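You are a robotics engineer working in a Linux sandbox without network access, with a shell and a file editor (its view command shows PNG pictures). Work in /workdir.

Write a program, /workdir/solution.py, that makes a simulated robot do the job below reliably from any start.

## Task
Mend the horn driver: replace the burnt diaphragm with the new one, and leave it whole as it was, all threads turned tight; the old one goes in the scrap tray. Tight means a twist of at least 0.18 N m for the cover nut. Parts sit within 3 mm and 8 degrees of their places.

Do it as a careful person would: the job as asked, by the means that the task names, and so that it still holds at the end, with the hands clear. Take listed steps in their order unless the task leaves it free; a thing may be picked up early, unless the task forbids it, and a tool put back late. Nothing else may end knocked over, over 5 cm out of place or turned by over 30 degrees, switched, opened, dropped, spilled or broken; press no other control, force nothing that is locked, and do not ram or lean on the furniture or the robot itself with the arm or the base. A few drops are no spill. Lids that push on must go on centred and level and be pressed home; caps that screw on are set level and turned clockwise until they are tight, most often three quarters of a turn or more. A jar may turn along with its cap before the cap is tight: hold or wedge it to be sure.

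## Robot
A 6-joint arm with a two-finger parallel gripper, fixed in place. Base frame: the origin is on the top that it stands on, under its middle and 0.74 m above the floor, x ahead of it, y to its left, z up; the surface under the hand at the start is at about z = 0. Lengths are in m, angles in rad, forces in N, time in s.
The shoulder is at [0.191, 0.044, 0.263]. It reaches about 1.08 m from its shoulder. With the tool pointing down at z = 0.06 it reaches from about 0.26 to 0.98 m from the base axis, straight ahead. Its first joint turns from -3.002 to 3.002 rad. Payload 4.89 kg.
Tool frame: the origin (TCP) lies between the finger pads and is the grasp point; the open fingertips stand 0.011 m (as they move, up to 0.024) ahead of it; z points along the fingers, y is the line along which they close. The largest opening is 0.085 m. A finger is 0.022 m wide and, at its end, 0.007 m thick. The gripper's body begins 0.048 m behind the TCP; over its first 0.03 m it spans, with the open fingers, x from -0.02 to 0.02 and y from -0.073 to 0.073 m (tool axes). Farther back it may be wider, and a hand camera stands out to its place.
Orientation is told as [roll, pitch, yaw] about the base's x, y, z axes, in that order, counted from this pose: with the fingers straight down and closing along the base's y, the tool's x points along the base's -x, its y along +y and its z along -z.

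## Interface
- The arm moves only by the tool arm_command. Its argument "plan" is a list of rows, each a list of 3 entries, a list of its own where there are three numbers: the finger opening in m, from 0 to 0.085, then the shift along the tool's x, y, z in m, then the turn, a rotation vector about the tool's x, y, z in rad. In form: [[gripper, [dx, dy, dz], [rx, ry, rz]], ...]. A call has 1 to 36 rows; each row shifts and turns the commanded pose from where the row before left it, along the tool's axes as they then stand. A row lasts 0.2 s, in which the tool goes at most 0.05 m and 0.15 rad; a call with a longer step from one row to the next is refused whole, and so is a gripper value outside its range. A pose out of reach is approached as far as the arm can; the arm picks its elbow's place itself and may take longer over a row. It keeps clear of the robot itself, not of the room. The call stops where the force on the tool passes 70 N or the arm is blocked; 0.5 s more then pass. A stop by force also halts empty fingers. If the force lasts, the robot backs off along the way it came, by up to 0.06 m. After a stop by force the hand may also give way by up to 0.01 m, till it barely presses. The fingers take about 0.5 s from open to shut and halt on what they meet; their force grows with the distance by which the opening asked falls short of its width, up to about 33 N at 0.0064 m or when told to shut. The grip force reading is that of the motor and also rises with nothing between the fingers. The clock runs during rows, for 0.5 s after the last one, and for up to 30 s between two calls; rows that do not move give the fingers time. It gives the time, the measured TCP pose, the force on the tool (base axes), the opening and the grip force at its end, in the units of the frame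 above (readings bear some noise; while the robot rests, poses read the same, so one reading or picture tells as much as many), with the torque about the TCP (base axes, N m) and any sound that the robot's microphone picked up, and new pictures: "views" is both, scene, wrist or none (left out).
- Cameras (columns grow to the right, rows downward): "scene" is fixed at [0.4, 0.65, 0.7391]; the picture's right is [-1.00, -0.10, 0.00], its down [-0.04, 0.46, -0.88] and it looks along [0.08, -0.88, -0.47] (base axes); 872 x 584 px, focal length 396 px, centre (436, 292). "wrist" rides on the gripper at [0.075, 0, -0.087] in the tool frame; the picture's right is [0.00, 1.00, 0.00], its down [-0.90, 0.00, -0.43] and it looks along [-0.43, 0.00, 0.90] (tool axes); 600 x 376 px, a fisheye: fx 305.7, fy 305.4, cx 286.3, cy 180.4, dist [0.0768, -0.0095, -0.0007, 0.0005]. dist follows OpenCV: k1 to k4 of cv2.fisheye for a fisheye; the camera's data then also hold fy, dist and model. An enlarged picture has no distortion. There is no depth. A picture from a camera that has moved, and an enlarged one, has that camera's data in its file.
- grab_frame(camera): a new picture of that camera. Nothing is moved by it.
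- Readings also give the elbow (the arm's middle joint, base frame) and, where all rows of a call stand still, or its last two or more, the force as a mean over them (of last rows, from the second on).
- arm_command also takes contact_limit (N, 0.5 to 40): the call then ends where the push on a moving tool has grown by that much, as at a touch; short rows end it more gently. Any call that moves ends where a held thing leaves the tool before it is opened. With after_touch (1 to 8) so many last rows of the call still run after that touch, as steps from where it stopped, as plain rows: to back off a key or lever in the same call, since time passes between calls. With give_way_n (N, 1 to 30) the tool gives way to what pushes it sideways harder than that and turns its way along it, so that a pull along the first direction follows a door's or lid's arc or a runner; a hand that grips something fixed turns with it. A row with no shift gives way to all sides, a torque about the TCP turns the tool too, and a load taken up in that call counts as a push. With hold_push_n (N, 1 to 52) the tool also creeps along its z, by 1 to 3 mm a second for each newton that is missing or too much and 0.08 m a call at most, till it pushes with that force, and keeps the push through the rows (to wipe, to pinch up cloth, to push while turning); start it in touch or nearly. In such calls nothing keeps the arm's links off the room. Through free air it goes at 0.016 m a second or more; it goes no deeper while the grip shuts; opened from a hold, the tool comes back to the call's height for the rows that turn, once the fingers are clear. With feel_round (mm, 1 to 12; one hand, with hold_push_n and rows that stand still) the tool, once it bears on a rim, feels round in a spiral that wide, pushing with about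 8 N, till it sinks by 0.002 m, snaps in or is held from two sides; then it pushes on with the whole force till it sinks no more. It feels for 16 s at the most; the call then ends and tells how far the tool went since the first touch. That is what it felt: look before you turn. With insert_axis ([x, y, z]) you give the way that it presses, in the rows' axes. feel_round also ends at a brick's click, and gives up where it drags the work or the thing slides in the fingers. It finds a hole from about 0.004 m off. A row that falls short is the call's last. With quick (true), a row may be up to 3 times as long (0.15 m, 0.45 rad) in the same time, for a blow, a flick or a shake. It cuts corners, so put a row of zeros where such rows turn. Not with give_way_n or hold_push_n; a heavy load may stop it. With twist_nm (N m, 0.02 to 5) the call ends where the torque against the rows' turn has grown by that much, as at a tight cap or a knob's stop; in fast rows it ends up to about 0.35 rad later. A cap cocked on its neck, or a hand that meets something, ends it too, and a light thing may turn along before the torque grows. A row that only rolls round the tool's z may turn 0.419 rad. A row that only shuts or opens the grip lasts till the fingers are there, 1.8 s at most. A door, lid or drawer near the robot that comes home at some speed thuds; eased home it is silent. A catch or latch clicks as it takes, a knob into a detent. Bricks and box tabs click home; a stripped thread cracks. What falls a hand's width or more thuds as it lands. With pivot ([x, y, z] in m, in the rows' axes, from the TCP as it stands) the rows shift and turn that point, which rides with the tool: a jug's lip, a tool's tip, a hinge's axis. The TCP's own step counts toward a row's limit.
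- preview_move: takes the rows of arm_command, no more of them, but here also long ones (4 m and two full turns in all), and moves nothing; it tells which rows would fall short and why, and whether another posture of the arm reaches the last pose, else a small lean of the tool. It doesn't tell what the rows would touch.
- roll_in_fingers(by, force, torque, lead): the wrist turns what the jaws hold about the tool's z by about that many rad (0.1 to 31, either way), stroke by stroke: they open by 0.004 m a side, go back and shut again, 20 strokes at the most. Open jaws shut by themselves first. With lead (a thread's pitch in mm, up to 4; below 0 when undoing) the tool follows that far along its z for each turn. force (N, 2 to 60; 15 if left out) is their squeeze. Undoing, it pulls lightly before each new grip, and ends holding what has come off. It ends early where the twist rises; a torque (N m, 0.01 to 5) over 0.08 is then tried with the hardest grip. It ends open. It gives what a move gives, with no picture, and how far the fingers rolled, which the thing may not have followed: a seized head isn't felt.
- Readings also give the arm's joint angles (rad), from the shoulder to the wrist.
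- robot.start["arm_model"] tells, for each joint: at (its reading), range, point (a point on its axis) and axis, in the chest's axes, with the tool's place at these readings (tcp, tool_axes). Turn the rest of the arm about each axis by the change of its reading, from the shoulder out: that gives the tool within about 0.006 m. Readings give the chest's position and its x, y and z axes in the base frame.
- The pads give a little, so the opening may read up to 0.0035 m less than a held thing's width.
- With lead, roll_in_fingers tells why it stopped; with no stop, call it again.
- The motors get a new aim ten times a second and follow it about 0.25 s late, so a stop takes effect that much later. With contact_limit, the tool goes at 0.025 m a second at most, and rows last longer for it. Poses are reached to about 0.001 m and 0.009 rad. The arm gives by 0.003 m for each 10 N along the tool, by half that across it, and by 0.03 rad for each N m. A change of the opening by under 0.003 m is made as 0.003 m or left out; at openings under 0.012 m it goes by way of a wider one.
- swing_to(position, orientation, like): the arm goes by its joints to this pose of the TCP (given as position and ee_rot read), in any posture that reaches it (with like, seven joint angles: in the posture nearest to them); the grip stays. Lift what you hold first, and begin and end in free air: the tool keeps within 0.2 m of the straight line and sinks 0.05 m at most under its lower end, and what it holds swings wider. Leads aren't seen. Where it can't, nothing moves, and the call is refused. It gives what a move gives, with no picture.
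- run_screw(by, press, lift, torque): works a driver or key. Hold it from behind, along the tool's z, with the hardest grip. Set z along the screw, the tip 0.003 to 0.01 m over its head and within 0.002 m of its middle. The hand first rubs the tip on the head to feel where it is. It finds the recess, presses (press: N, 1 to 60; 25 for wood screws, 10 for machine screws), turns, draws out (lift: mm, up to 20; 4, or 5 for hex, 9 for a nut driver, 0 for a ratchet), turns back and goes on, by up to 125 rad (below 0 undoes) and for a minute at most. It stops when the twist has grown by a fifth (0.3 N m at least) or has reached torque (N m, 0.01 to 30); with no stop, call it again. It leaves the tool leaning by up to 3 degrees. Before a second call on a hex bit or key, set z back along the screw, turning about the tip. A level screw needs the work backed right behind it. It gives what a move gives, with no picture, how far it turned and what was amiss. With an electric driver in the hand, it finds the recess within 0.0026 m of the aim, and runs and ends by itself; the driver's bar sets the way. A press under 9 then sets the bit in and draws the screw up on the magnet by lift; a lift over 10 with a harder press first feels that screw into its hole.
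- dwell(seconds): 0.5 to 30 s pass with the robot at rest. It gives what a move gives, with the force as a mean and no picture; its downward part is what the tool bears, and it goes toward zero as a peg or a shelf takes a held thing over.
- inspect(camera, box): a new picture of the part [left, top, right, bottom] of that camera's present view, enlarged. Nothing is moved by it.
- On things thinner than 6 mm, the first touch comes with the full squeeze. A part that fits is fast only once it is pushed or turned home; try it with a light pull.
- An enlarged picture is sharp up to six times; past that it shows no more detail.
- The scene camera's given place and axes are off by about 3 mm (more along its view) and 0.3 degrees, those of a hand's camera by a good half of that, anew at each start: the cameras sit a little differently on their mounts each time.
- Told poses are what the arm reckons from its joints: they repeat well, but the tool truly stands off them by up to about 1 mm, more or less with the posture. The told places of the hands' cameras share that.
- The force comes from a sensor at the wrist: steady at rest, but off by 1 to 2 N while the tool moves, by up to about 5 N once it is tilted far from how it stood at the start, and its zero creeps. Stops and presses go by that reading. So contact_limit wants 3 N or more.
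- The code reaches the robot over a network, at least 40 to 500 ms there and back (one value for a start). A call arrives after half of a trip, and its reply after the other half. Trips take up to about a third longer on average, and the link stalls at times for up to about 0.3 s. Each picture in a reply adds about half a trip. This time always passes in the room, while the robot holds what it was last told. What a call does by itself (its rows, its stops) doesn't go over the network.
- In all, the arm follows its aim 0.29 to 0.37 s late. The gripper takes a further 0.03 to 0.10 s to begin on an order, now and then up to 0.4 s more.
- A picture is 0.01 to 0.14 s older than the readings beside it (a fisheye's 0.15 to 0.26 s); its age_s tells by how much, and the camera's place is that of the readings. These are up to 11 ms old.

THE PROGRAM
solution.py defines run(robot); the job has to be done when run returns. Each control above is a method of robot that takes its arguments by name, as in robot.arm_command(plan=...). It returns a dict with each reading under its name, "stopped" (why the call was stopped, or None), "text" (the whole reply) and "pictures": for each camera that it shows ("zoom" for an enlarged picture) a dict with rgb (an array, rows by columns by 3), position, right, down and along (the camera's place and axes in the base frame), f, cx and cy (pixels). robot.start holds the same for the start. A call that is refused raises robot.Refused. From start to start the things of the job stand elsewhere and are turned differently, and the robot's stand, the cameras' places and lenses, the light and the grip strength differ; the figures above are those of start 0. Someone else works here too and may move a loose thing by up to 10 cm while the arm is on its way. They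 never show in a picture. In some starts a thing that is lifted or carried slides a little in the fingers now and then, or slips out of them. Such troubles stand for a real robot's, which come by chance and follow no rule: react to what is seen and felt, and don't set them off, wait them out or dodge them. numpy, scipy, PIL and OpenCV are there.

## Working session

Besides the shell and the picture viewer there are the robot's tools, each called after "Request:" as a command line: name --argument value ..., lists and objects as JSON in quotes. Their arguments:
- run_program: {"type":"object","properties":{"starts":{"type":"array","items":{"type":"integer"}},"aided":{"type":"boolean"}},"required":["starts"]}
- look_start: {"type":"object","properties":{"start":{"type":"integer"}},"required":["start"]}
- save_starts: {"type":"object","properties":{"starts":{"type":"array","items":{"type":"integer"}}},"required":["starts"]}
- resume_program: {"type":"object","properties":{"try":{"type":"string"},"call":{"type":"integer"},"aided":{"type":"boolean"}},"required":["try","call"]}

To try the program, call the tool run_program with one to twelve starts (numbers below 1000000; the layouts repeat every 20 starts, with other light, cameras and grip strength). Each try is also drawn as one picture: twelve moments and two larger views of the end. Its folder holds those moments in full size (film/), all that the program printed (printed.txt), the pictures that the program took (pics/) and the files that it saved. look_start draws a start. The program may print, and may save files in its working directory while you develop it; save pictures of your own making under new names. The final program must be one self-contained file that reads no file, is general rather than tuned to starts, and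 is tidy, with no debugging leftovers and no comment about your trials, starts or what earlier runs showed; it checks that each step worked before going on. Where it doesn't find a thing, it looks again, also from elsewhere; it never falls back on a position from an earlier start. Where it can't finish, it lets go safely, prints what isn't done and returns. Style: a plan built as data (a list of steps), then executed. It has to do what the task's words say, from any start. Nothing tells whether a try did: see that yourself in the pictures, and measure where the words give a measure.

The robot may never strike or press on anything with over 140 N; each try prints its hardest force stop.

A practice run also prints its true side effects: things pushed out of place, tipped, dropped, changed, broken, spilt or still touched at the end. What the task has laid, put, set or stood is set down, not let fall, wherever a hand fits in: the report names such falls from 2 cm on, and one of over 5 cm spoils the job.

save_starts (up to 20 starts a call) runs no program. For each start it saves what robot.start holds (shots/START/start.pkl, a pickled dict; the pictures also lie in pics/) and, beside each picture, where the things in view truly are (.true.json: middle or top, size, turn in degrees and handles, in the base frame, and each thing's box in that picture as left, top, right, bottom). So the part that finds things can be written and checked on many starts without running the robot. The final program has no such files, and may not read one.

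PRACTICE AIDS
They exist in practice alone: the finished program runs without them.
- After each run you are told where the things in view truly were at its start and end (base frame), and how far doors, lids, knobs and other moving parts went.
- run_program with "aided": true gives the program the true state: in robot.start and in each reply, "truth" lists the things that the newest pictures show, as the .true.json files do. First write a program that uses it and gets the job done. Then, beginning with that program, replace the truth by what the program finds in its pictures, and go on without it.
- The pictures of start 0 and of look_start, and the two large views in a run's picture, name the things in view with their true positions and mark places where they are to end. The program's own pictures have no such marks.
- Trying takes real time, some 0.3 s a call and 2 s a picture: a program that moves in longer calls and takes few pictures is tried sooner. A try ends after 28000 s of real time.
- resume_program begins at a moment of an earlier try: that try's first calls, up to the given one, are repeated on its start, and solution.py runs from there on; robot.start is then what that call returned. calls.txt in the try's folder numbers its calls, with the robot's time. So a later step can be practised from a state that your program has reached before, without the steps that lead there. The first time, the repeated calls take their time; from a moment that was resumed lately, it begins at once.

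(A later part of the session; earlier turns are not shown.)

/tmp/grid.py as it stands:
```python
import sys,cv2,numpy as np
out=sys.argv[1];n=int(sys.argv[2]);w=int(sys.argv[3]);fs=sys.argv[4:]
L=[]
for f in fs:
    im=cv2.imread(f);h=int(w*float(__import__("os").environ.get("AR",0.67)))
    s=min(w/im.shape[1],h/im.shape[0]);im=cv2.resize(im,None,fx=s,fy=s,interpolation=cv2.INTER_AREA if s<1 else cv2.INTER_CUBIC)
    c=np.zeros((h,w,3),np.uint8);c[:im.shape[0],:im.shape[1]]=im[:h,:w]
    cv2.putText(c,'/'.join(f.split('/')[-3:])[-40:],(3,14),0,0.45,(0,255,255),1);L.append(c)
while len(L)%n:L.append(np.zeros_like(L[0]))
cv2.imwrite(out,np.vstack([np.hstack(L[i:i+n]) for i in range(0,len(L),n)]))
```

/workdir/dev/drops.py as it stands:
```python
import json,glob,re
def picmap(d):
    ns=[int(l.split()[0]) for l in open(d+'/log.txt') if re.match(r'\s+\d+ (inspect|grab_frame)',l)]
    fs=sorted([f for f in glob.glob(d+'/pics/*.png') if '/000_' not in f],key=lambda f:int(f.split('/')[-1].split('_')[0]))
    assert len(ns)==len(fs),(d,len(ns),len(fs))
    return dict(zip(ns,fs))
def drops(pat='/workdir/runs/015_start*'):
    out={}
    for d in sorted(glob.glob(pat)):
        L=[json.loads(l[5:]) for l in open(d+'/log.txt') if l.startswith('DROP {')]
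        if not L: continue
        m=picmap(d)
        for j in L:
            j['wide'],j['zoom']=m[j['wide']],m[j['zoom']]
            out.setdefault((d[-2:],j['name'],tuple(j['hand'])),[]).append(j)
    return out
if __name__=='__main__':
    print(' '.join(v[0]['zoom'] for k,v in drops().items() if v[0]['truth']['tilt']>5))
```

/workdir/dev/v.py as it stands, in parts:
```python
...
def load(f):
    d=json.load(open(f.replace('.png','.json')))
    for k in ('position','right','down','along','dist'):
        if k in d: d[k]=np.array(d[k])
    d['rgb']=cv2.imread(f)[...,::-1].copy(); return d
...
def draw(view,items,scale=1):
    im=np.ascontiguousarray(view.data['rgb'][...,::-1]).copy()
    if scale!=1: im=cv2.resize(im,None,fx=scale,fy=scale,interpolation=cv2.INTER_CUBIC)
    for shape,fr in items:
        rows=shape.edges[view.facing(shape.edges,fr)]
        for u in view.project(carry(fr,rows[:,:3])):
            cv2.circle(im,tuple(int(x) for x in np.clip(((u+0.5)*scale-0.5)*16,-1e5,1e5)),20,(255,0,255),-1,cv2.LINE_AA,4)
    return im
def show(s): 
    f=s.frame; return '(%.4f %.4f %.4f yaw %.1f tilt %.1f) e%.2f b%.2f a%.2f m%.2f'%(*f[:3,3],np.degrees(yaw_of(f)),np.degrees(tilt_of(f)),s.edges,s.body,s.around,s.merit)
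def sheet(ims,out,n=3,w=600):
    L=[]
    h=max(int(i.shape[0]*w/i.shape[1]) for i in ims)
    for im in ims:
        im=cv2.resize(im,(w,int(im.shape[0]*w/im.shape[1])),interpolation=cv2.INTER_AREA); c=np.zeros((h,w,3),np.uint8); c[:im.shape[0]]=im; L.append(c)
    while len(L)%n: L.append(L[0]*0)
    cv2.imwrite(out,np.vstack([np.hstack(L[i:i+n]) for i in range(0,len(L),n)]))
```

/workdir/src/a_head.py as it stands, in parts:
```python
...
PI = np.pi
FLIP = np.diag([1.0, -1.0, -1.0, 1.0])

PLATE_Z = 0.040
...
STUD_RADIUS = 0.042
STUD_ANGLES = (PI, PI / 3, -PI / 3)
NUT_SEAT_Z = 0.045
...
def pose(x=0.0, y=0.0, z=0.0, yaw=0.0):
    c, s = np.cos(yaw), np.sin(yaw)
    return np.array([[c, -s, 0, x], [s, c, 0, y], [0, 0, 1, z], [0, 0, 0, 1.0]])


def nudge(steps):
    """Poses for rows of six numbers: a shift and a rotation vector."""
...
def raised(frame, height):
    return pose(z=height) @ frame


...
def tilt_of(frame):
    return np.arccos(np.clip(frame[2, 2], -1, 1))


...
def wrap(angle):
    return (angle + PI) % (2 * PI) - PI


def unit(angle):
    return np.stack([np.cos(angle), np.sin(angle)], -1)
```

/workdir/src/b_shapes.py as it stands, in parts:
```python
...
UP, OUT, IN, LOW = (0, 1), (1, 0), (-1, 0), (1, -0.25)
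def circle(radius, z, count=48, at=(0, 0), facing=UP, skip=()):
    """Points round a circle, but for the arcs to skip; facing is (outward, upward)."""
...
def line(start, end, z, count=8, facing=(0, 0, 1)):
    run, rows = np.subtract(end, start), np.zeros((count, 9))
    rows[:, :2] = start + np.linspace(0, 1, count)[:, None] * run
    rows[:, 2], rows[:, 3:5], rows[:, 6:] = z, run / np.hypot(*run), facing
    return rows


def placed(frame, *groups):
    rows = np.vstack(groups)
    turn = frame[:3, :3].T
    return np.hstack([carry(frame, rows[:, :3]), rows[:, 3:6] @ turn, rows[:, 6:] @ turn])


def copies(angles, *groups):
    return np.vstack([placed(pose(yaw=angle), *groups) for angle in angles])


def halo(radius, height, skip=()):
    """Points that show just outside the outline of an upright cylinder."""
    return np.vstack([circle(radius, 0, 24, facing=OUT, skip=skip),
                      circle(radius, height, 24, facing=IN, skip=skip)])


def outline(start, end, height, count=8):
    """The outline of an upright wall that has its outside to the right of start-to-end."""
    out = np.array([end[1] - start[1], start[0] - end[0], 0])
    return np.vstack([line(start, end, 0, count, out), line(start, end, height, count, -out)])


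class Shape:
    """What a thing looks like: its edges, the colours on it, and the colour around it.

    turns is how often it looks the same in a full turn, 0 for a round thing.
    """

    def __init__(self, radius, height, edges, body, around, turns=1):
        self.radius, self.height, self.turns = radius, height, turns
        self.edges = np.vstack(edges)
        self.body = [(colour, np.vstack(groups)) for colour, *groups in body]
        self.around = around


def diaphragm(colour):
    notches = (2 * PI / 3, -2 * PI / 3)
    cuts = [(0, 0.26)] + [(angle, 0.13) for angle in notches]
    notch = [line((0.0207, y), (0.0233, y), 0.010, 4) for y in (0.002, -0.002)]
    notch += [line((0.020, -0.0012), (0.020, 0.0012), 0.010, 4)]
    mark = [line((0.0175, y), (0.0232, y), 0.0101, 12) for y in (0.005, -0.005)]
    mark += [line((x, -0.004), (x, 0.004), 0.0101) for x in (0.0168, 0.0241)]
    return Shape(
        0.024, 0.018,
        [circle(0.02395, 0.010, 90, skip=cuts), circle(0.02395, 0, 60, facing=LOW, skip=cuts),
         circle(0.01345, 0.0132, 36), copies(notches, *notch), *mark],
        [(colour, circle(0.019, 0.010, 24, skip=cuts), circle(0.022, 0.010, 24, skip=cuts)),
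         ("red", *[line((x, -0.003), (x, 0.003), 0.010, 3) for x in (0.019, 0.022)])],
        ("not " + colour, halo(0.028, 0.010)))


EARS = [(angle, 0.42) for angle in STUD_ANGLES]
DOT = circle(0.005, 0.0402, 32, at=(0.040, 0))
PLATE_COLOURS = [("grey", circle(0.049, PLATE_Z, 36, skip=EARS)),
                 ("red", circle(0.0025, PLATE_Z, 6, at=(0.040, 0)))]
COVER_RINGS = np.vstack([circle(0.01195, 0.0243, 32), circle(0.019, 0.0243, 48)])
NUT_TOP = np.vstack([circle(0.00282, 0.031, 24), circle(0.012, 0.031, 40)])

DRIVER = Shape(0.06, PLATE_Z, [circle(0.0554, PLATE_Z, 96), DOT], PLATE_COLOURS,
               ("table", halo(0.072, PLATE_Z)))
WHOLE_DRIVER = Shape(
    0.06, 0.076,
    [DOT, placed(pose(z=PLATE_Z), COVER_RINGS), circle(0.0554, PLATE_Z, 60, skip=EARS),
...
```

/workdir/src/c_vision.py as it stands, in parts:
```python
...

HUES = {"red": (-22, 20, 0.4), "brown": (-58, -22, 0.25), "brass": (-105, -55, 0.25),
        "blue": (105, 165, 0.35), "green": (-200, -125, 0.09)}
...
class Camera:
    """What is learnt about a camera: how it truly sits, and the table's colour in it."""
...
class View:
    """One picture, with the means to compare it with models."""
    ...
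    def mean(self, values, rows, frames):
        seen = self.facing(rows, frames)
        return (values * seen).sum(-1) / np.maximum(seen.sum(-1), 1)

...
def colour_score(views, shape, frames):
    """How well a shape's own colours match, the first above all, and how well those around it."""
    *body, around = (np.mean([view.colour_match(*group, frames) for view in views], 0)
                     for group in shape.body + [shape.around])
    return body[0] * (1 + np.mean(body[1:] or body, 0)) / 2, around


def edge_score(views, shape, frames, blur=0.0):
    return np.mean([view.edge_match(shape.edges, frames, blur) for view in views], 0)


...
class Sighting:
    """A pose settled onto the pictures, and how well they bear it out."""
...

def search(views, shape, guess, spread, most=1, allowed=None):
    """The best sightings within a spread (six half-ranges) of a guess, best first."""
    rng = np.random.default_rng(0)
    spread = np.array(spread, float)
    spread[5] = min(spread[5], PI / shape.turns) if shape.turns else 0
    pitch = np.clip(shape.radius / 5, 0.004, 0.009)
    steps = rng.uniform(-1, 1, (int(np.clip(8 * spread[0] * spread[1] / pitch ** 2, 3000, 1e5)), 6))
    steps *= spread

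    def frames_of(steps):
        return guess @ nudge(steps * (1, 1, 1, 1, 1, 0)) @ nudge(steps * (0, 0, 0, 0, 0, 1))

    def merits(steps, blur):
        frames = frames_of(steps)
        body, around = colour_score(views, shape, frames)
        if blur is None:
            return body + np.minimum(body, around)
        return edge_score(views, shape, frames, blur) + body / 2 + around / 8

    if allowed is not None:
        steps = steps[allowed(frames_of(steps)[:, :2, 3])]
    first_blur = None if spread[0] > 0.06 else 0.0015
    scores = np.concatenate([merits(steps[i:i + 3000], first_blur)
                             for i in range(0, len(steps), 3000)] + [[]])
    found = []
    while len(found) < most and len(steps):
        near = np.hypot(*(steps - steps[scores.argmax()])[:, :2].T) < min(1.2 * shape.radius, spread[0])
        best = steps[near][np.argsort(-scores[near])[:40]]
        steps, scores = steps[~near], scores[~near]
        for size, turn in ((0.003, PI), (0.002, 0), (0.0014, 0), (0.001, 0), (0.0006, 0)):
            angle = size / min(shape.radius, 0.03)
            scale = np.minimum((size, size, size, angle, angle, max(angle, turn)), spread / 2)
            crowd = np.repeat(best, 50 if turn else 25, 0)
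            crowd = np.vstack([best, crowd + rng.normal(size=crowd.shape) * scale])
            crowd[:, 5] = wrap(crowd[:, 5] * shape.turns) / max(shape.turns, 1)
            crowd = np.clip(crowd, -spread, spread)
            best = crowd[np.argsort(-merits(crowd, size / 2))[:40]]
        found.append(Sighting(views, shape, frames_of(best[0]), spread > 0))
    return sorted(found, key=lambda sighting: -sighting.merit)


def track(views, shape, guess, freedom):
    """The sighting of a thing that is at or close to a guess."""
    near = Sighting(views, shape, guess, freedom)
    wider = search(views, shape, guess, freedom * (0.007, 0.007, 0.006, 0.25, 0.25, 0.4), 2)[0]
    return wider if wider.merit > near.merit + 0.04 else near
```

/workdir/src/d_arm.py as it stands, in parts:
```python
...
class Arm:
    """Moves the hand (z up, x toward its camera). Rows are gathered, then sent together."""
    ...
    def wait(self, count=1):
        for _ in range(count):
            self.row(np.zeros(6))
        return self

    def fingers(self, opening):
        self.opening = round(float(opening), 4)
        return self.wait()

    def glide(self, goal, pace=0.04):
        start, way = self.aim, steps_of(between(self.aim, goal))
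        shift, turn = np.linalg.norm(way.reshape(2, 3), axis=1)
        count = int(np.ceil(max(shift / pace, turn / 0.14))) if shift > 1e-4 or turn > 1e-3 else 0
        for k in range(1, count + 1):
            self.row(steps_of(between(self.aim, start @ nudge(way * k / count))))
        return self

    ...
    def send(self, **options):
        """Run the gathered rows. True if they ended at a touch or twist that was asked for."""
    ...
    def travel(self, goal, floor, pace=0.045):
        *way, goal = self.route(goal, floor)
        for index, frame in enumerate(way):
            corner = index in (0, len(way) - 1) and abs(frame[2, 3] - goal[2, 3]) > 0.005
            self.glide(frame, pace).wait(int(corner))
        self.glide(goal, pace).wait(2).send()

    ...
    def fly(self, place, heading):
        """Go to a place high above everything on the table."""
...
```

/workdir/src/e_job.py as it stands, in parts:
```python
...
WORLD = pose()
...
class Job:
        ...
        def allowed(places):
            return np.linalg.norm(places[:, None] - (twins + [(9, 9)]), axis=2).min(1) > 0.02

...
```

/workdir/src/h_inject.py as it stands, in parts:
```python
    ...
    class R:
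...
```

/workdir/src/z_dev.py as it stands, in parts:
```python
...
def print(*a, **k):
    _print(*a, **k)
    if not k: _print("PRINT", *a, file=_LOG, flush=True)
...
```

View /tmp/a.png

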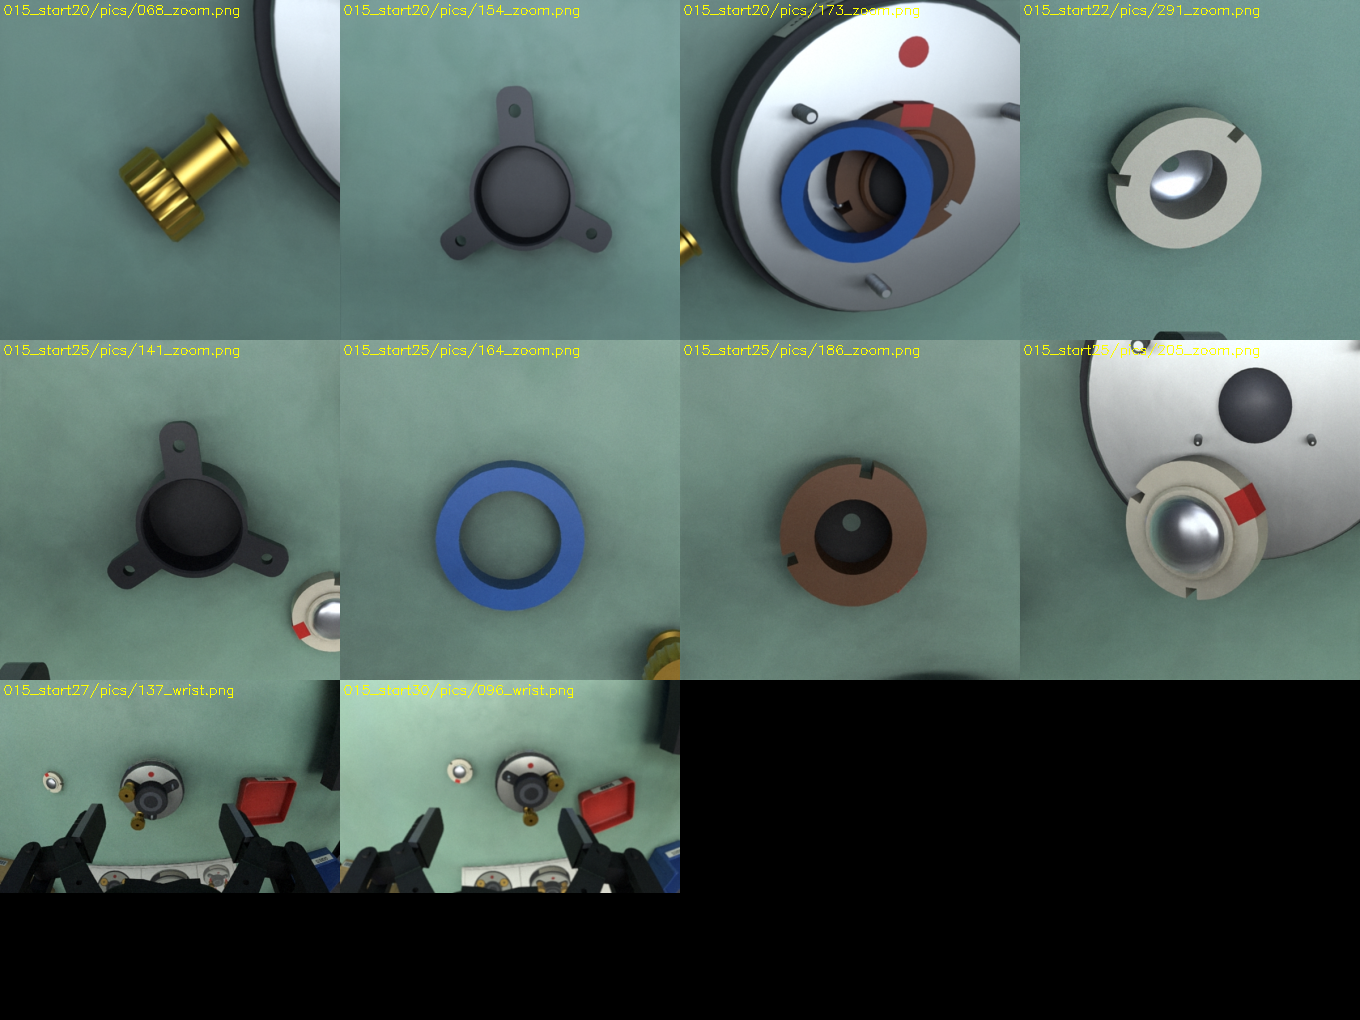

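```bash
cd /workdir && python3 - <<'E'
p='src/b_shapes.py'; s=open(p).read()
i=s.index('class Shape:')
s=s[:i]+'''class Shape:
    """What a thing looks like from above: its edges, the colours on it and the colour round it.

    turns is how often it looks the same in a full turn, 0 for a round thing. For a thing that
    has fallen over, rest is its own pose in this model.
    """

    def __init__(self, radius, height, edges, body, around, turns=1, rest=WORLD):
        self.radius, self.height, self.turns, self.rest = radius, height, turns, rest
        self.edges = np.vstack(edges)
        self.body = [(colour, np.vstack(groups)) for colour, *groups in body]
        self.around = around


def upside_down(height):
    return nudge((0, 0, height, PI, 0, 0))


def diaphragm(colour):
    """A diaphragm's shapes: dome up, and dome down."""
    notches = (2 * PI / 3, -2 * PI / 3)
    cuts = [(0, 0.26)] + [(angle, 0.13) for angle in notches]
    rim = np.vstack([
        circle(0.02395, 0.010, 90, skip=cuts), circle(0.02395, 0, 60, facing=LOW, skip=cuts),
        copies(notches, line((0.020, -0.0012), (0.020, 0.0012), 0.010, 4),
               *[line((0.0207, y), (0.0233, y), 0.010, 4) for y in (0.002, -0.002)])])
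    face = np.vstack([circle(radius, 0.010, 24, skip=cuts) for radius in (0.019, 0.022)])
    mark = [line((0.0175, y), (0.0232, y), 0.0101, 12) for y in (0.005, -0.005)]
    mark += [line((x, -0.004), (x, 0.004), 0.0101) for x in (0.0168, 0.0241)]
    red = [line((x, -0.003), (x, 0.003), 0.010, 3) for x in (0.019, 0.022)]
    on_dome = pose(z=0.008)
    return (Shape(0.024, 0.018, [rim, circle(0.01345, 0.0132, 36), *mark],
                  [(colour, face), ("red", *red)], ("not " + colour, halo(0.028, 0.010))),
            Shape(0.024, 0.018, [placed(on_dome, rim), circle(0.0125, 0.018, 48)],
                  [(colour, placed(on_dome, face)), (colour, placed(on_dome, *red))],
                  ("not " + colour, placed(on_dome, halo(0.028, 0.010))), rest=upside_down(0.018)))


def ears(z):
    return copies(STUD_ANGLES, *[line((0.034, y), (0.048, y), z, 4) for y in (0.006, -0.006)])


EARS = [(angle, 0.42) for angle in STUD_ANGLES]
DOT = circle(0.005, 0.0402, 32, at=(0.040, 0))
PLATE_COLOURS = [("grey", circle(0.049, PLATE_Z, 36, skip=EARS)),
                 ("red", circle(0.0025, PLATE_Z, 6, at=(0.040, 0)))]
COVER_RINGS = np.vstack([circle(0.01195, 0.0243, 32), circle(0.019, 0.0243, 48)])
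EAR_EDGES = copies(STUD_ANGLES, outline((0.046, 0.009), (0.034, 0.009), 0.005),
                   outline((0.034, -0.009), (0.046, -0.009), 0.005),
                   circle(0.00305, 0.005, 12, at=(STUD_RADIUS, 0)))
NUT_TOP = np.vstack([circle(0.00282, 0.031, 24), circle(0.012, 0.031, 40)])
ON_ITS_SIDE = nudge((0.0155, 0, 0.013, 0, -PI / 2, 0))

DRIVER = Shape(0.06, PLATE_Z, [circle(0.0554, PLATE_Z, 96), DOT], PLATE_COLOURS,
               ("table", halo(0.072, PLATE_Z)))
WHOLE_DRIVER = Shape(
    0.06, 0.076,
    [DOT, placed(pose(z=PLATE_Z), COVER_RINGS), circle(0.0554, PLATE_Z, 60, skip=EARS),
     copies(STUD_ANGLES, placed(pose(STUD_RADIUS, 0, NUT_SEAT_Z), NUT_TOP))],
    PLATE_COLOURS + [("grey", circle(0.008, 0.064, 6), circle(0.018, 0.064, 12)),
                     ("brass", copies(STUD_ANGLES, circle(0.007, 0.072, 8, at=(STUD_RADIUS, 0))))],
    ("table", halo(0.078, 0.05)))
TRAY = Shape(
    0.07, 0.03,
    [copies((0, PI), line((0.065, -0.045), (0.065, 0.045), 0.03, 20),
            line((-0.055, 0.055), (0.055, 0.055), 0.03, 20))],
    [("red", copies((0, PI), *[line((-0.058, y), (0.058, y), 0.03) for y in (0.03, 0.048)]))],
    ("not red", copies((0, PI), outline((0.074, -0.05), (0.074, 0.05), 0.03),
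                       outline((0.06, 0.064), (-0.06, 0.064), 0.03))), turns=2)
COVER = (
    Shape(0.053, 0.024, [COVER_RINGS, circle(0.0285, 0.0225, 40), EAR_EDGES],
          [("grey", circle(0.01, 0.024, 8), circle(0.024, 0.024, 20)), ("grey", ears(0.005))],
          ("not grey", halo(0.036, 0.024, EARS)), turns=3),
    Shape(0.053, 0.024,
          [circle(0.025, 0.024, 60), circle(0.0285, 0.024, 60, skip=EARS),
           placed(pose(z=0.019), EAR_EDGES)],
          [("grey", circle(0.01, 0.024, 8), circle(0.024, 0.024, 20)), ("grey", ears(0.024))],
          ("not grey", halo(0.036, 0.024, EARS)), turns=3, rest=upside_down(0.024)))
RING = (
    Shape(0.024, 0.010,
          [circle(0.02395, 0.010, 72), circle(0.01645, 0.010, 60), circle(0.02395, 0, 48, facing=LOW)],
          [("blue", circle(0.018, 0.010, 20), circle(0.022, 0.010, 20))],
          ("not blue", np.vstack([halo(0.027, 0.010), circle(0.006, 0.005, 12)])), turns=0),)
NUT = (
    Shape(0.013, 0.031, [NUT_TOP, circle(0.0089, 0, 32, facing=LOW)],
          [("brass", circle(0.006, 0.031, 10), circle(0.010, 0.031, 16))],
          ("not brass", halo(0.017, 0.031)), turns=0),
    Shape(0.019, 0.026,
          [*[line((-0.014, y), (-0.005, y), 0.013) for y in (0.0127, -0.0127)],
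           *[line((-0.001, y), (0.011, y), 0.013, 12) for y in (0.007, -0.007)],
           placed(ON_ITS_SIDE, *[circle(radius, z, 24, facing=OUT) for radius, z in (
               (0.0089, 0), (0.0125, 0.019), (0.0125, 0.031))])],
          [("brass", *[line((-0.013, y), (0.013, y), 0.017) for y in (0.004, -0.004)]),
           ("brass", line((-0.009, -0.01), (-0.009, 0.01), 0.017))],
          ("not brass", np.vstack([line((0.002, y), (0.01, y), 0.013, 4) for y in (0.012, -0.012)]
                                  + [circle(0.024, 0.013, 16)])), rest=ON_ITS_SIDE),
    Shape(0.013, 0.031,
          [circle(0.00282, 0.031, 24), circle(0.0089, 0.031, 40), circle(0.0125, 0, 40, facing=LOW)],
          [("brass", circle(0.006, 0.031, 10), circle(0.010, 0.012, 16))],
          ("not brass", halo(0.017, 0.031)), turns=0, rest=upside_down(0.031)))
NEW_DIAPHRAGM, BURNT_DIAPHRAGM = diaphragm("grey"), diaphragm("brown")

'''
open(p,'w').write(s)
p='src/a_head.py'; s=open(p).read()
s=s.replace("FLIP = np.diag([1.0, -1.0, -1.0, 1.0])\n","WORLD = np.eye(4)\n")
open(p,'w').write(s)
E
grep -n FLIP src/*.py
cat > dev/t8.py <<'E'
import sys; sys.path.insert(0,'/workdir/dev')
from v import *
from drops import drops
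SH={'nut':NUT,'cov':COVER,'cla':RING,'bur':BURNT_DIAPHRAGM,'new':NEW_DIAPHRAGM}
ims=[]
for k,v in drops().items():
    t=v[0]['truth']
    if t['tilt']<60 or 'wrist' in v[0]['zoom'] or k[1]=='clamp ring': continue
    cam=Camera(); cam.mount=np.array(v[0]['mount']); View(load(v[0]['wide']),cam)
    views=[View(load(j['zoom']),cam) for j in v]
    g=pose(*t['centre'][:2],0)
    for sh in SH[k[1][:3]]:
        s=search(views,sh,g,(0.015,0.015,0.004,0.25,0.25,PI),2)[0]
        print(k[:2],t['centre'],t['tilt'],show(s))
        if sh is SH[k[1][:3]][1]: ims.append(draw(views[0],[(sh,s.frame)]))
sheet(ims,'/tmp/a.png',3,460)
E
python3 dev/t8.py
```

```text
('20', 'nut 1') [0.31, -0.428, 0.012] 79 (0.2974 -0.4307 -0.0044 yaw -0.7 tilt 14.6) e0.20 b0.73 a0.86 m0.67
('20', 'nut 1') [0.31, -0.428, 0.012] 79 (0.3099 -0.4253 -0.0039 yaw -7.5 tilt 12.9) e0.62 b1.00 a1.00 m1.24
('20', 'nut 1') [0.31, -0.428, 0.012] 79 (0.3017 -0.4315 -0.0034 yaw -0.4 tilt 15.2) e0.22 b0.73 a0.85 m0.69
('20', 'cover') [0.524, -0.302, 0.012] 180 (0.5216 -0.3074 0.0017 yaw -12.0 tilt 15.0) e0.37 b0.94 a1.00 m0.97
('20', 'cover') [0.524, -0.302, 0.012] 180 (0.5182 -0.3090 -0.0021 yaw -11.9 tilt 1.7) e0.81 b1.00 a1.00 m1.43
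('22', 'new diaphragm') [0.524, -0.521, 0.009] 180 (0.5252 -0.5207 0.0063 yaw -106.7 tilt 0.7) e0.64 b0.50 a1.00 m1.02
('22', 'new diaphragm') [0.524, -0.521, 0.009] 180 (0.5251 -0.5210 -0.0015 yaw -106.7 tilt 1.3) e0.94 b1.00 a1.00 m1.57
('25', 'cover') [0.434, -0.317, 0.012] 180 (0.4464 -0.3144 0.0048 yaw 35.6 tilt 22.0) e0.27 b0.95 a1.00 m0.87
('25', 'cover') [0.434, -0.317, 0.012] 180 (0.4425 -0.3113 0.0001 yaw 34.6 tilt 0.6) e0.76 b1.00 a1.00 m1.38
('25', 'burnt diaphragm') [0.565, -0.124, 0.009] 180 (0.5657 -0.1242 0.0086 yaw -40.6 tilt 0.8) e0.63 b0.32 a1.00 m0.91
('25', 'burnt diaphragm') [0.565, -0.124, 0.009] 180 (0.5659 -0.1245 0.0007 yaw -40.6 tilt 1.1) e0.92 b0.55 a1.00 m1.33
```

View /tmp/a.png

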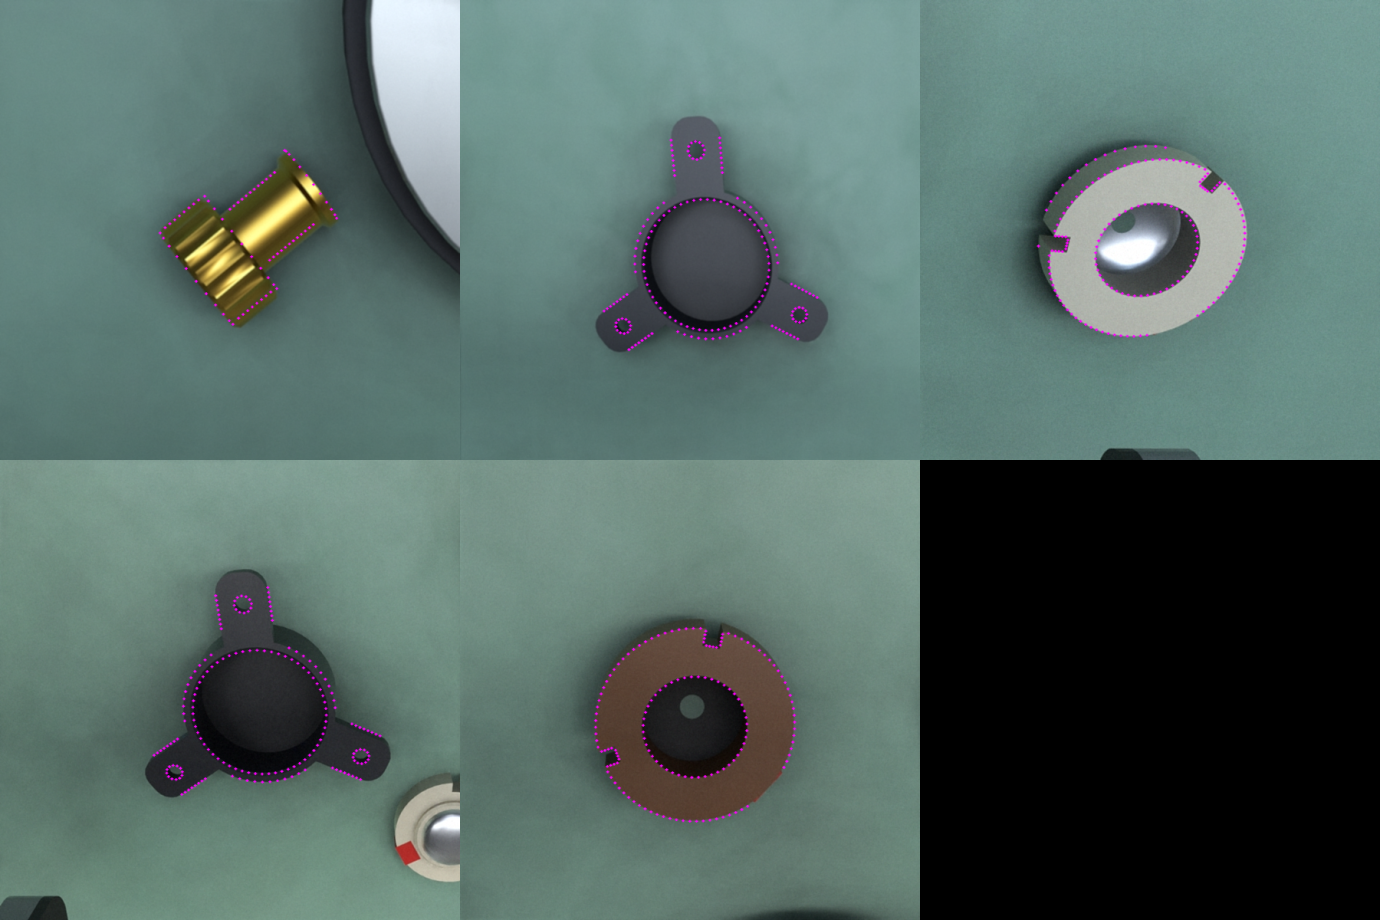

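```bash
cd /workdir && sed -i 's/circle(0.025, 0.024, 60), circle(0.0285/circle(0.0258, 0.024, 60), circle(0.0285/; s/for y in (0.007, -0.007)\]/for y in (0.0072, -0.0072)]/' src/b_shapes.py && sed -i 's/"brown": (-58, -22, 0.25)/"brown": (-58, -12, 0.22)/' src/c_vision.py && python3 - <<'E'
p='/workdir/src/c_vision.py'; s=open(p).read()
i=s.index('def search(views'); j=s.index('def track(')
s=s[:i]+'''def search(views, shape, guess, spread, most=1, allowed=None):
    """The best sightings within a spread (six half-ranges) of a guess, best first."""
    rng = np.random.default_rng(0)
    spread = np.array(spread, float)
    spread[5] = min(spread[5], PI / shape.turns) if shape.turns else 0
    pitch = np.clip(shape.radius / 5, 0.004, 0.009)
    count = 8 * spread[0] * spread[1] / pitch ** 2 * (1 + 400 * spread[2])
    steps = rng.uniform(-1, 1, (int(np.clip(count, 3000, 2e5)), 6)) * spread
    steps[:, 3:5] *= rng.uniform(0, 1, (len(steps), 1))

    def frames_of(steps):
        return guess @ nudge(steps * (1, 1, 1, 1, 1, 0)) @ nudge(steps * (0, 0, 0, 0, 0, 1))

    def ranked(steps, blur):
        scores = [[]]
        for first in range(0, len(steps), 3000):
            frames = frames_of(steps[first:first + 3000])
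            body, around = colour_score(views, shape, frames)
            scores.append(edge_score(views, shape, frames, blur) + body / 2 + around / 8 if blur
                          else body + np.minimum(body, around))
        return steps[np.argsort(-np.concatenate(scores))]

    if allowed is not None:
        steps = steps[allowed(frames_of(steps)[:, :2, 3])]
    if spread[0] > 0.06:
        steps = ranked(steps, None)[:25000]
    if spread[0] <= 0.06 or spread[2]:
        steps = ranked(steps, 0.0015 + 0.008 * spread[0])
    found = []
    while len(found) < most and len(steps):
        near = np.hypot(*(steps - steps[0])[:, :2].T) < min(shape.radius * (0.5 if spread[2] else 1.2), spread[0])
        best, steps = steps[near][:40], steps[~near]
        for size, turn in ((0.003, PI), (0.002, 0), (0.0014, 0), (0.001, 0), (0.0006, 0)):
            angle = size / min(shape.radius, 0.03)
            scale = np.minimum((size, size, size, angle, angle, max(angle, turn)), spread / 2)
            crowd = np.repeat(best, 50 if turn else 25, 0)
            crowd = np.vstack([best, crowd + rng.normal(size=crowd.shape) * scale])
            crowd[:, 5] = wrap(crowd[:, 5] * shape.turns) / max(shape.turns, 1)
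            best = ranked(np.clip(crowd, -spread, spread), size / 2)[:40]
        found.append(Sighting(views, shape, frames_of(best[0]), spread > 0))
    return sorted(found, key=lambda sighting: -sighting.merit)


'''+s[j:]
open(p,'w').write(s)
E
cat > dev/t9.py <<'E'
import sys; sys.path.insert(0,'/workdir/dev')
from v import *
from drops import drops
from multiprocessing import Pool
cv2.setNumThreads(1)
SH={'nut':NUT,'cov':COVER,'cla':RING,'bur':BURNT_DIAPHRAGM,'new':NEW_DIAPHRAGM}
def one(kv):
    k,v=kv; t=v[0]['truth']
    cam=Camera(); cam.mount=np.array(v[0]['mount'])
    views=[View(load(j['wide']),cam) for j in v]
    rng=np.random.default_rng(int(t['centre'][0]*1e3)%97)
    g=pose(*(t['centre'][:2]+rng.uniform(-0.06,0.06,2)),0.033)
    D=np.array(v[0]['driver'])
    tw=[(D@pose(*STUD_RADIUS*unit(a)))[:2,3] for a in STUD_ANGLES[int(k[1][-1]):]] if k[1][:3]=='nut' else []
    al=lambda P: np.linalg.norm(P[:,None]-(tw+[(9,9)]),axis=2).min(1)>0.02
    t0=time.time(); R=[]
    for i,sh in enumerate(SH[k[1][:3]]):
        R+=[(s,i) for s in search(views,sh,g,(0.1,0.1,0.036,0.9,0.9,PI),4,al)]
    R.sort(key=lambda r:-r[0].merit); s,i=R[0]; F=s.frame@s.shape.rest
    c=(F@pose(z=SH[k[1][:3]][0].height/2))[:3,3]; err=np.linalg.norm(c-t['centre'])
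    ok=err<(0.013 if k[1]=='cover' else 0.006) and abs(np.degrees(tilt_of(F))-t['tilt']*(k[1]!='clamp ring' or t['tilt']<90))<12
    o=[r for r in R if r[1]!=i or np.linalg.norm(r[0].frame[:3,3]-s.frame[:3,3])>0.008]
    return '%s %s %-16s nv%d tilt %3d z %.3f | var%d err %.3f tilt %3.0f e%.2f b%.2f m%.2f next %.2f  %.0fs'%('ok ' if ok else 'BAD',k[0],k[1],len(v),t['tilt'],t['centre'][2],i,err,np.degrees(tilt_of(F)),s.edges,s.body,s.merit,o[0][0].merit if o else 0,time.time()-t0)
if __name__=='__main__':
    with Pool(2) as p:
        for r in p.imap(one,[kv for kv in drops().items() if 'wrist' not in kv[1][0]['zoom']]): print(r)
E
OMP_NUM_THREADS=1 python3 dev/t9.py
```

```text
ok  20 nut 1            nv2 tilt  79 z 0.012 | var1 err 0.002 tilt  80 e0.60 b1.00 m1.22 next 1.20  9s
ok  20 cover            nv2 tilt 180 z 0.012 | var1 err 0.009 tilt 179 e0.80 b1.00 m1.43 next 1.15  9s
ok  20 clamp ring       nv2 tilt  26 z 0.055 | var0 err 0.003 tilt  30 e0.92 b1.00 m1.55 next 0.00  5s
ok  20 burnt diaphragm  nv2 tilt   0 z 0.009 | var0 err 0.004 tilt   0 e0.66 b0.33 m0.95 next 0.93  10s
BAD 20 new diaphragm    nv2 tilt   0 z 0.009 | var1 err 0.007 tilt 171 e0.67 b0.97 m1.25 next 1.25  10s
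ok  22 nut 1            nv2 tilt   0 z 0.016 | var0 err 0.003 tilt   5 e0.89 b0.92 m1.48 next 1.10  9s
ok  22 cover            nv2 tilt   0 z 0.052 | var0 err 0.010 tilt   1 e0.71 b1.00 m1.22 next 1.12  8s
ok  22 new diaphragm    nv2 tilt 180 z 0.009 | var1 err 0.004 tilt 178 e0.75 b1.00 m1.37 next 1.07  10s
ok  25 nut 1            nv2 tilt   0 z 0.016 | var0 err 0.001 tilt   4 e0.89 b0.78 m1.41 next 1.13  9s
ok  25 cover            nv2 tilt 180 z 0.012 | var1 err 0.010 tilt 179 e0.82 b1.00 m1.44 next 1.32  8s
ok  25 clamp ring       nv2 tilt 180 z 0.005 | var0 err 0.001 tilt   5 e0.92 b1.00 m1.55 next 0.61  5s
ok  25 burnt diaphragm  nv2 tilt 180 z 0.009 | var1 err 0.000 tilt 176 e0.79 b0.67 m1.25 next 0.90  10s
ok  25 new diaphragm    nv2 tilt  21 z 0.057 | var0 err 0.000 tilt  20 e0.74 b0.97 m1.29 next 1.28  11s
ok  27 nut 1            nv2 tilt   0 z 0.056 | var0 err 0.001 tilt   1 e0.86 b1.00 m1.48 next 1.03  9s
ok  27 nut 2            nv2 tilt   0 z 0.065 | var0 err 0.001 tilt   1 e0.87 b1.00 m1.49 next 1.10  10s
ok  30 nut 1            nv2 tilt   0 z 0.065 | var0 err 0.001 tilt   1 e0.89 b1.00 m1.51 next 1.23  9s
ok  30 nut 3            nv2 tilt   0 z 0.065 | var0 err 0.002 tilt   9 e0.84 b1.00 m1.46 next 1.39  9s
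ok  30 new diaphragm    nv2 tilt   0 z 0.009 | var0 err 0.001 tilt   0 e0.54 b0.70 m0.98 next 0.90  10s
ok  31 nut 1            nv2 tilt   0 z 0.016 | var0 err 0.003 tilt   0 e0.90 b1.00 m1.52 next 1.51  9s
ok  31 nut 2            nv2 tilt   0 z 0.016 | var0 err 0.003 tilt   2 e0.90 b1.00 m1.52 next 1.52  9s
ok  31 nut 3            nv2 tilt   0 z 0.056 | var0 err 0.002 tilt   1 e0.78 b1.00 m1.41 next 1.35  9s
BAD 31 cover            nv1 tilt   0 z 0.012 | var1 err 0.156 tilt 134 e0.95 b1.00 m1.52 next 1.51  4s
ok  31 cover            nv1 tilt   0 z 0.012 | var0 err 0.009 tilt   0 e0.81 b1.00 m1.44 next 1.30  4s
ok  32 nut 1            nv2 tilt   0 z 0.016 | var0 err 0.002 tilt   6 e0.89 b1.00 m1.51 next 1.23  9s
ok  32 cover            nv2 tilt   0 z 0.052 | var0 err 0.009 tilt   1 e0.71 b1.00 m1.21 next 1.18  9s
```

```bash
cd /workdir && python3 - <<'E'
p='/workdir/src/c_vision.py'; s=open(p).read()
s=s.replace("return (values * seen).sum(-1) / np.maximum(seen.sum(-1), 1)","return (values * seen).sum(-1) / np.maximum(seen.sum(-1), 0.4 * len(rows))")
open(p,'w').write(s)
E
cat > /tmp/exp.py <<'E'

def run(robot):
    arm = Arm(robot)
    base = pose(0.5, -0.25, 0, 0)
    arm.fly(base[:2, 3], PI)
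    arm.fingers(0.05)
    for tilt in (0, 35, 45, 55, 65, -55, -65, -75):
        hand = pose(0.5, -0.25, 0.09, PI if tilt < 0 else 0.3) @ nudge((0, 0, 0, 0, np.radians(tilt), 0))
        try:
            arm.travel(pose(0.5, -0.25, 0.12, PI if tilt < 0 else 0.3), lambda p: 0.12)
            arm.glide(hand).wait(2).send()
            arm.glide(raised(arm.aim, -0.09), 0.003).send(contact_limit=4)
            print(tilt, arm.reading["position"], arm.reading["contact_force"], arm.reading["ft_torque"], arm.reading["joint angles"], arm.gap)
            robot.grab_frame(camera="scene")
            arm.glide(raised(arm.aim, 0.08)).send()
            arm.glide(pose(0.5, -0.25, 0.12, PI if tilt < 0 else 0.3)).send()
        except Trouble as t:
            print(tilt, t)
    print(robot.start["arm_model"])
E
cat src/a_head.py src/b_shapes.py src/c_vision.py src/d_arm.py /tmp/exp.py > solution.py
```

```text
(no output)
```

Request:
run_program --starts '[12]' --aided true

```text
start 12: the program ran to its end; ended at 136 s after 51 calls; force stops 0; side effects: none; picture: runs/016_start12/film.png
truly, at the start (base frame, m): new diaphragm middle [0.283, -0.644, 0.009], turned 121.0 degrees; driver cover middle [0.248, -0.53, 0.052], turned 135.0 degrees; cover nut middle [0.225, -0.553, 0.06], turned 135.0 degrees; cover nut middle [0.295, -0.534, 0.06], turned 135.0 degrees; cover nut middle [0.244, -0.483, 0.06], turned 135.0 degrees; scrap top [0.485, -0.754, 0.004], turned 135.0 degrees; driver magnet middle [0.255, -0.523, 0.028], turned 135.0 degrees; driver leaflet middle [-0.041, -0.673, 0.133], turned 149.0 degrees; scrap tray middle [0.485, -0.754, 0.015], turned 135.0 degrees
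truly, at the end (base frame, m): new diaphragm middle [0.283, -0.644, 0.009], turned 121.0 degrees; driver cover middle [0.248, -0.53, 0.052], turned 135.0 degrees; cover nut middle [0.225, -0.553, 0.06], turned 135.0 degrees; cover nut middle [0.295, -0.534, 0.06], turned 135.0 degrees; cover nut middle [0.244, -0.483, 0.06], turned 135.0 degrees; scrap top [0.485, -0.754, 0.004], turned 135.0 degrees; driver magnet middle [0.255, -0.523, 0.028], turned 135.0 degrees
0 [0.5004, -0.2502, 0.0211] [-0.2, 0.5, 1.3] [-0.07, -0.02, 0.0] [-0.784, 0.569, 0.0, 2.152, 2.719, 1.571, 2.056] 0.05
35 [0.4999, -0.2505, 0.0236] [-0.9, 0.4, 0.5] [0.02, -0.03, 0.06] [-0.572, 0.714, 0.0, 1.819, 2.114, 2.023, 2.368] 0.0504
45 [0.5004, -0.2498, 0.0227] [-1.2, 0.8, 0.5] [-0.05, -0.08, 0.07] [-0.531, 0.791, 0.0, 1.703, 1.899, 2.121, 2.482] 0.05
55 [0.5001, -0.2497, 0.0211] [-1.9, 0.6, 0.9] [-0.03, -0.05, 0.13] [-0.499, 0.878, 0.0, 1.583, 1.674, 2.199, 2.611] 0.05
65 [0.5001, -0.2508, 0.0187] [-2.5, 1.1, 0.2] [-0.05, -0.02, 0.24] [-0.478, 0.976, 0.0, 1.454, 1.435, 2.264, 2.749] 0.05
-55 [0.4997, -0.2496, 0.0209] [-1.1, -0.3, 0.1] [0.07, -0.02, 0.0] [-0.569, 0.92, 0.0, 1.463, 1.504, 2.03, -0.353] 0.05
-65 [0.5002, -0.2502, 0.019] [-1.9, 0.2, 0.2] [0.06, -0.02, 0.07] [-0.555, 1.028, 0.0, 1.316, 1.274, 2.065, -0.253] 0.05
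-75 [0.5, -0.2502, 0.0158] [-2.0, 0.3, 0.2] [0.06, 0.01, 0.08] [-0.543, 1.148, 0.0, 1.162, 1.035, 2.096, -0.152] 0.05
{'at': [-1.51372, 0.12409, 0.0, 1.9532, 2.07747, 1.5708, -1.51372], 'range': [[-2.96706, 2.96706], [-1.65806, 1.95477], [0.0, 0.0], [0.03491, 2.86234], [-1.15192, 4.76475], [-2.96706, 2.96706], [-3.05433, 3.05433]], 'point': [[0.06, 0.0, 0.0], [0.1978, 0.0079, 0.0], [0.1978, 0.0079, 0.0], [0.07, -0.0521, 0.4218], [0.0896, -0.3944, 0.2316], [0.2164, -0.3871, 0.2316], [0.2221, -0.487, 0.1316]], 'axis': [[0.0, 0.0, 1.0], [0.9984, 0.0571, 0.0], [0.0, 0.0, 0.0], [0.9984, 0.0571, 0.0], [-0.9984, -0.0571, 0.0], [-0.0571, 0.9984, -0.0002], [0.0001, -0.0002, -1.0]], 'slides': [False, False, False, False, False, False, False], 'tcp': [0.2221, -0.487, -0.0104], 'tool_axes': [[-1.0, -0.0001, -0.0001], [-0.0001, 1.0, -0.0002], [0.0001, -0.0002, -1.0]]}
```

```bash
cd /workdir && AR=0.34 python3 /tmp/grid.py /tmp/a.png 2 600 runs/014_start{1,19,3,4}/map.png runs/015_start{20,25,30,31}/map.png
```

```text
(no output)
```

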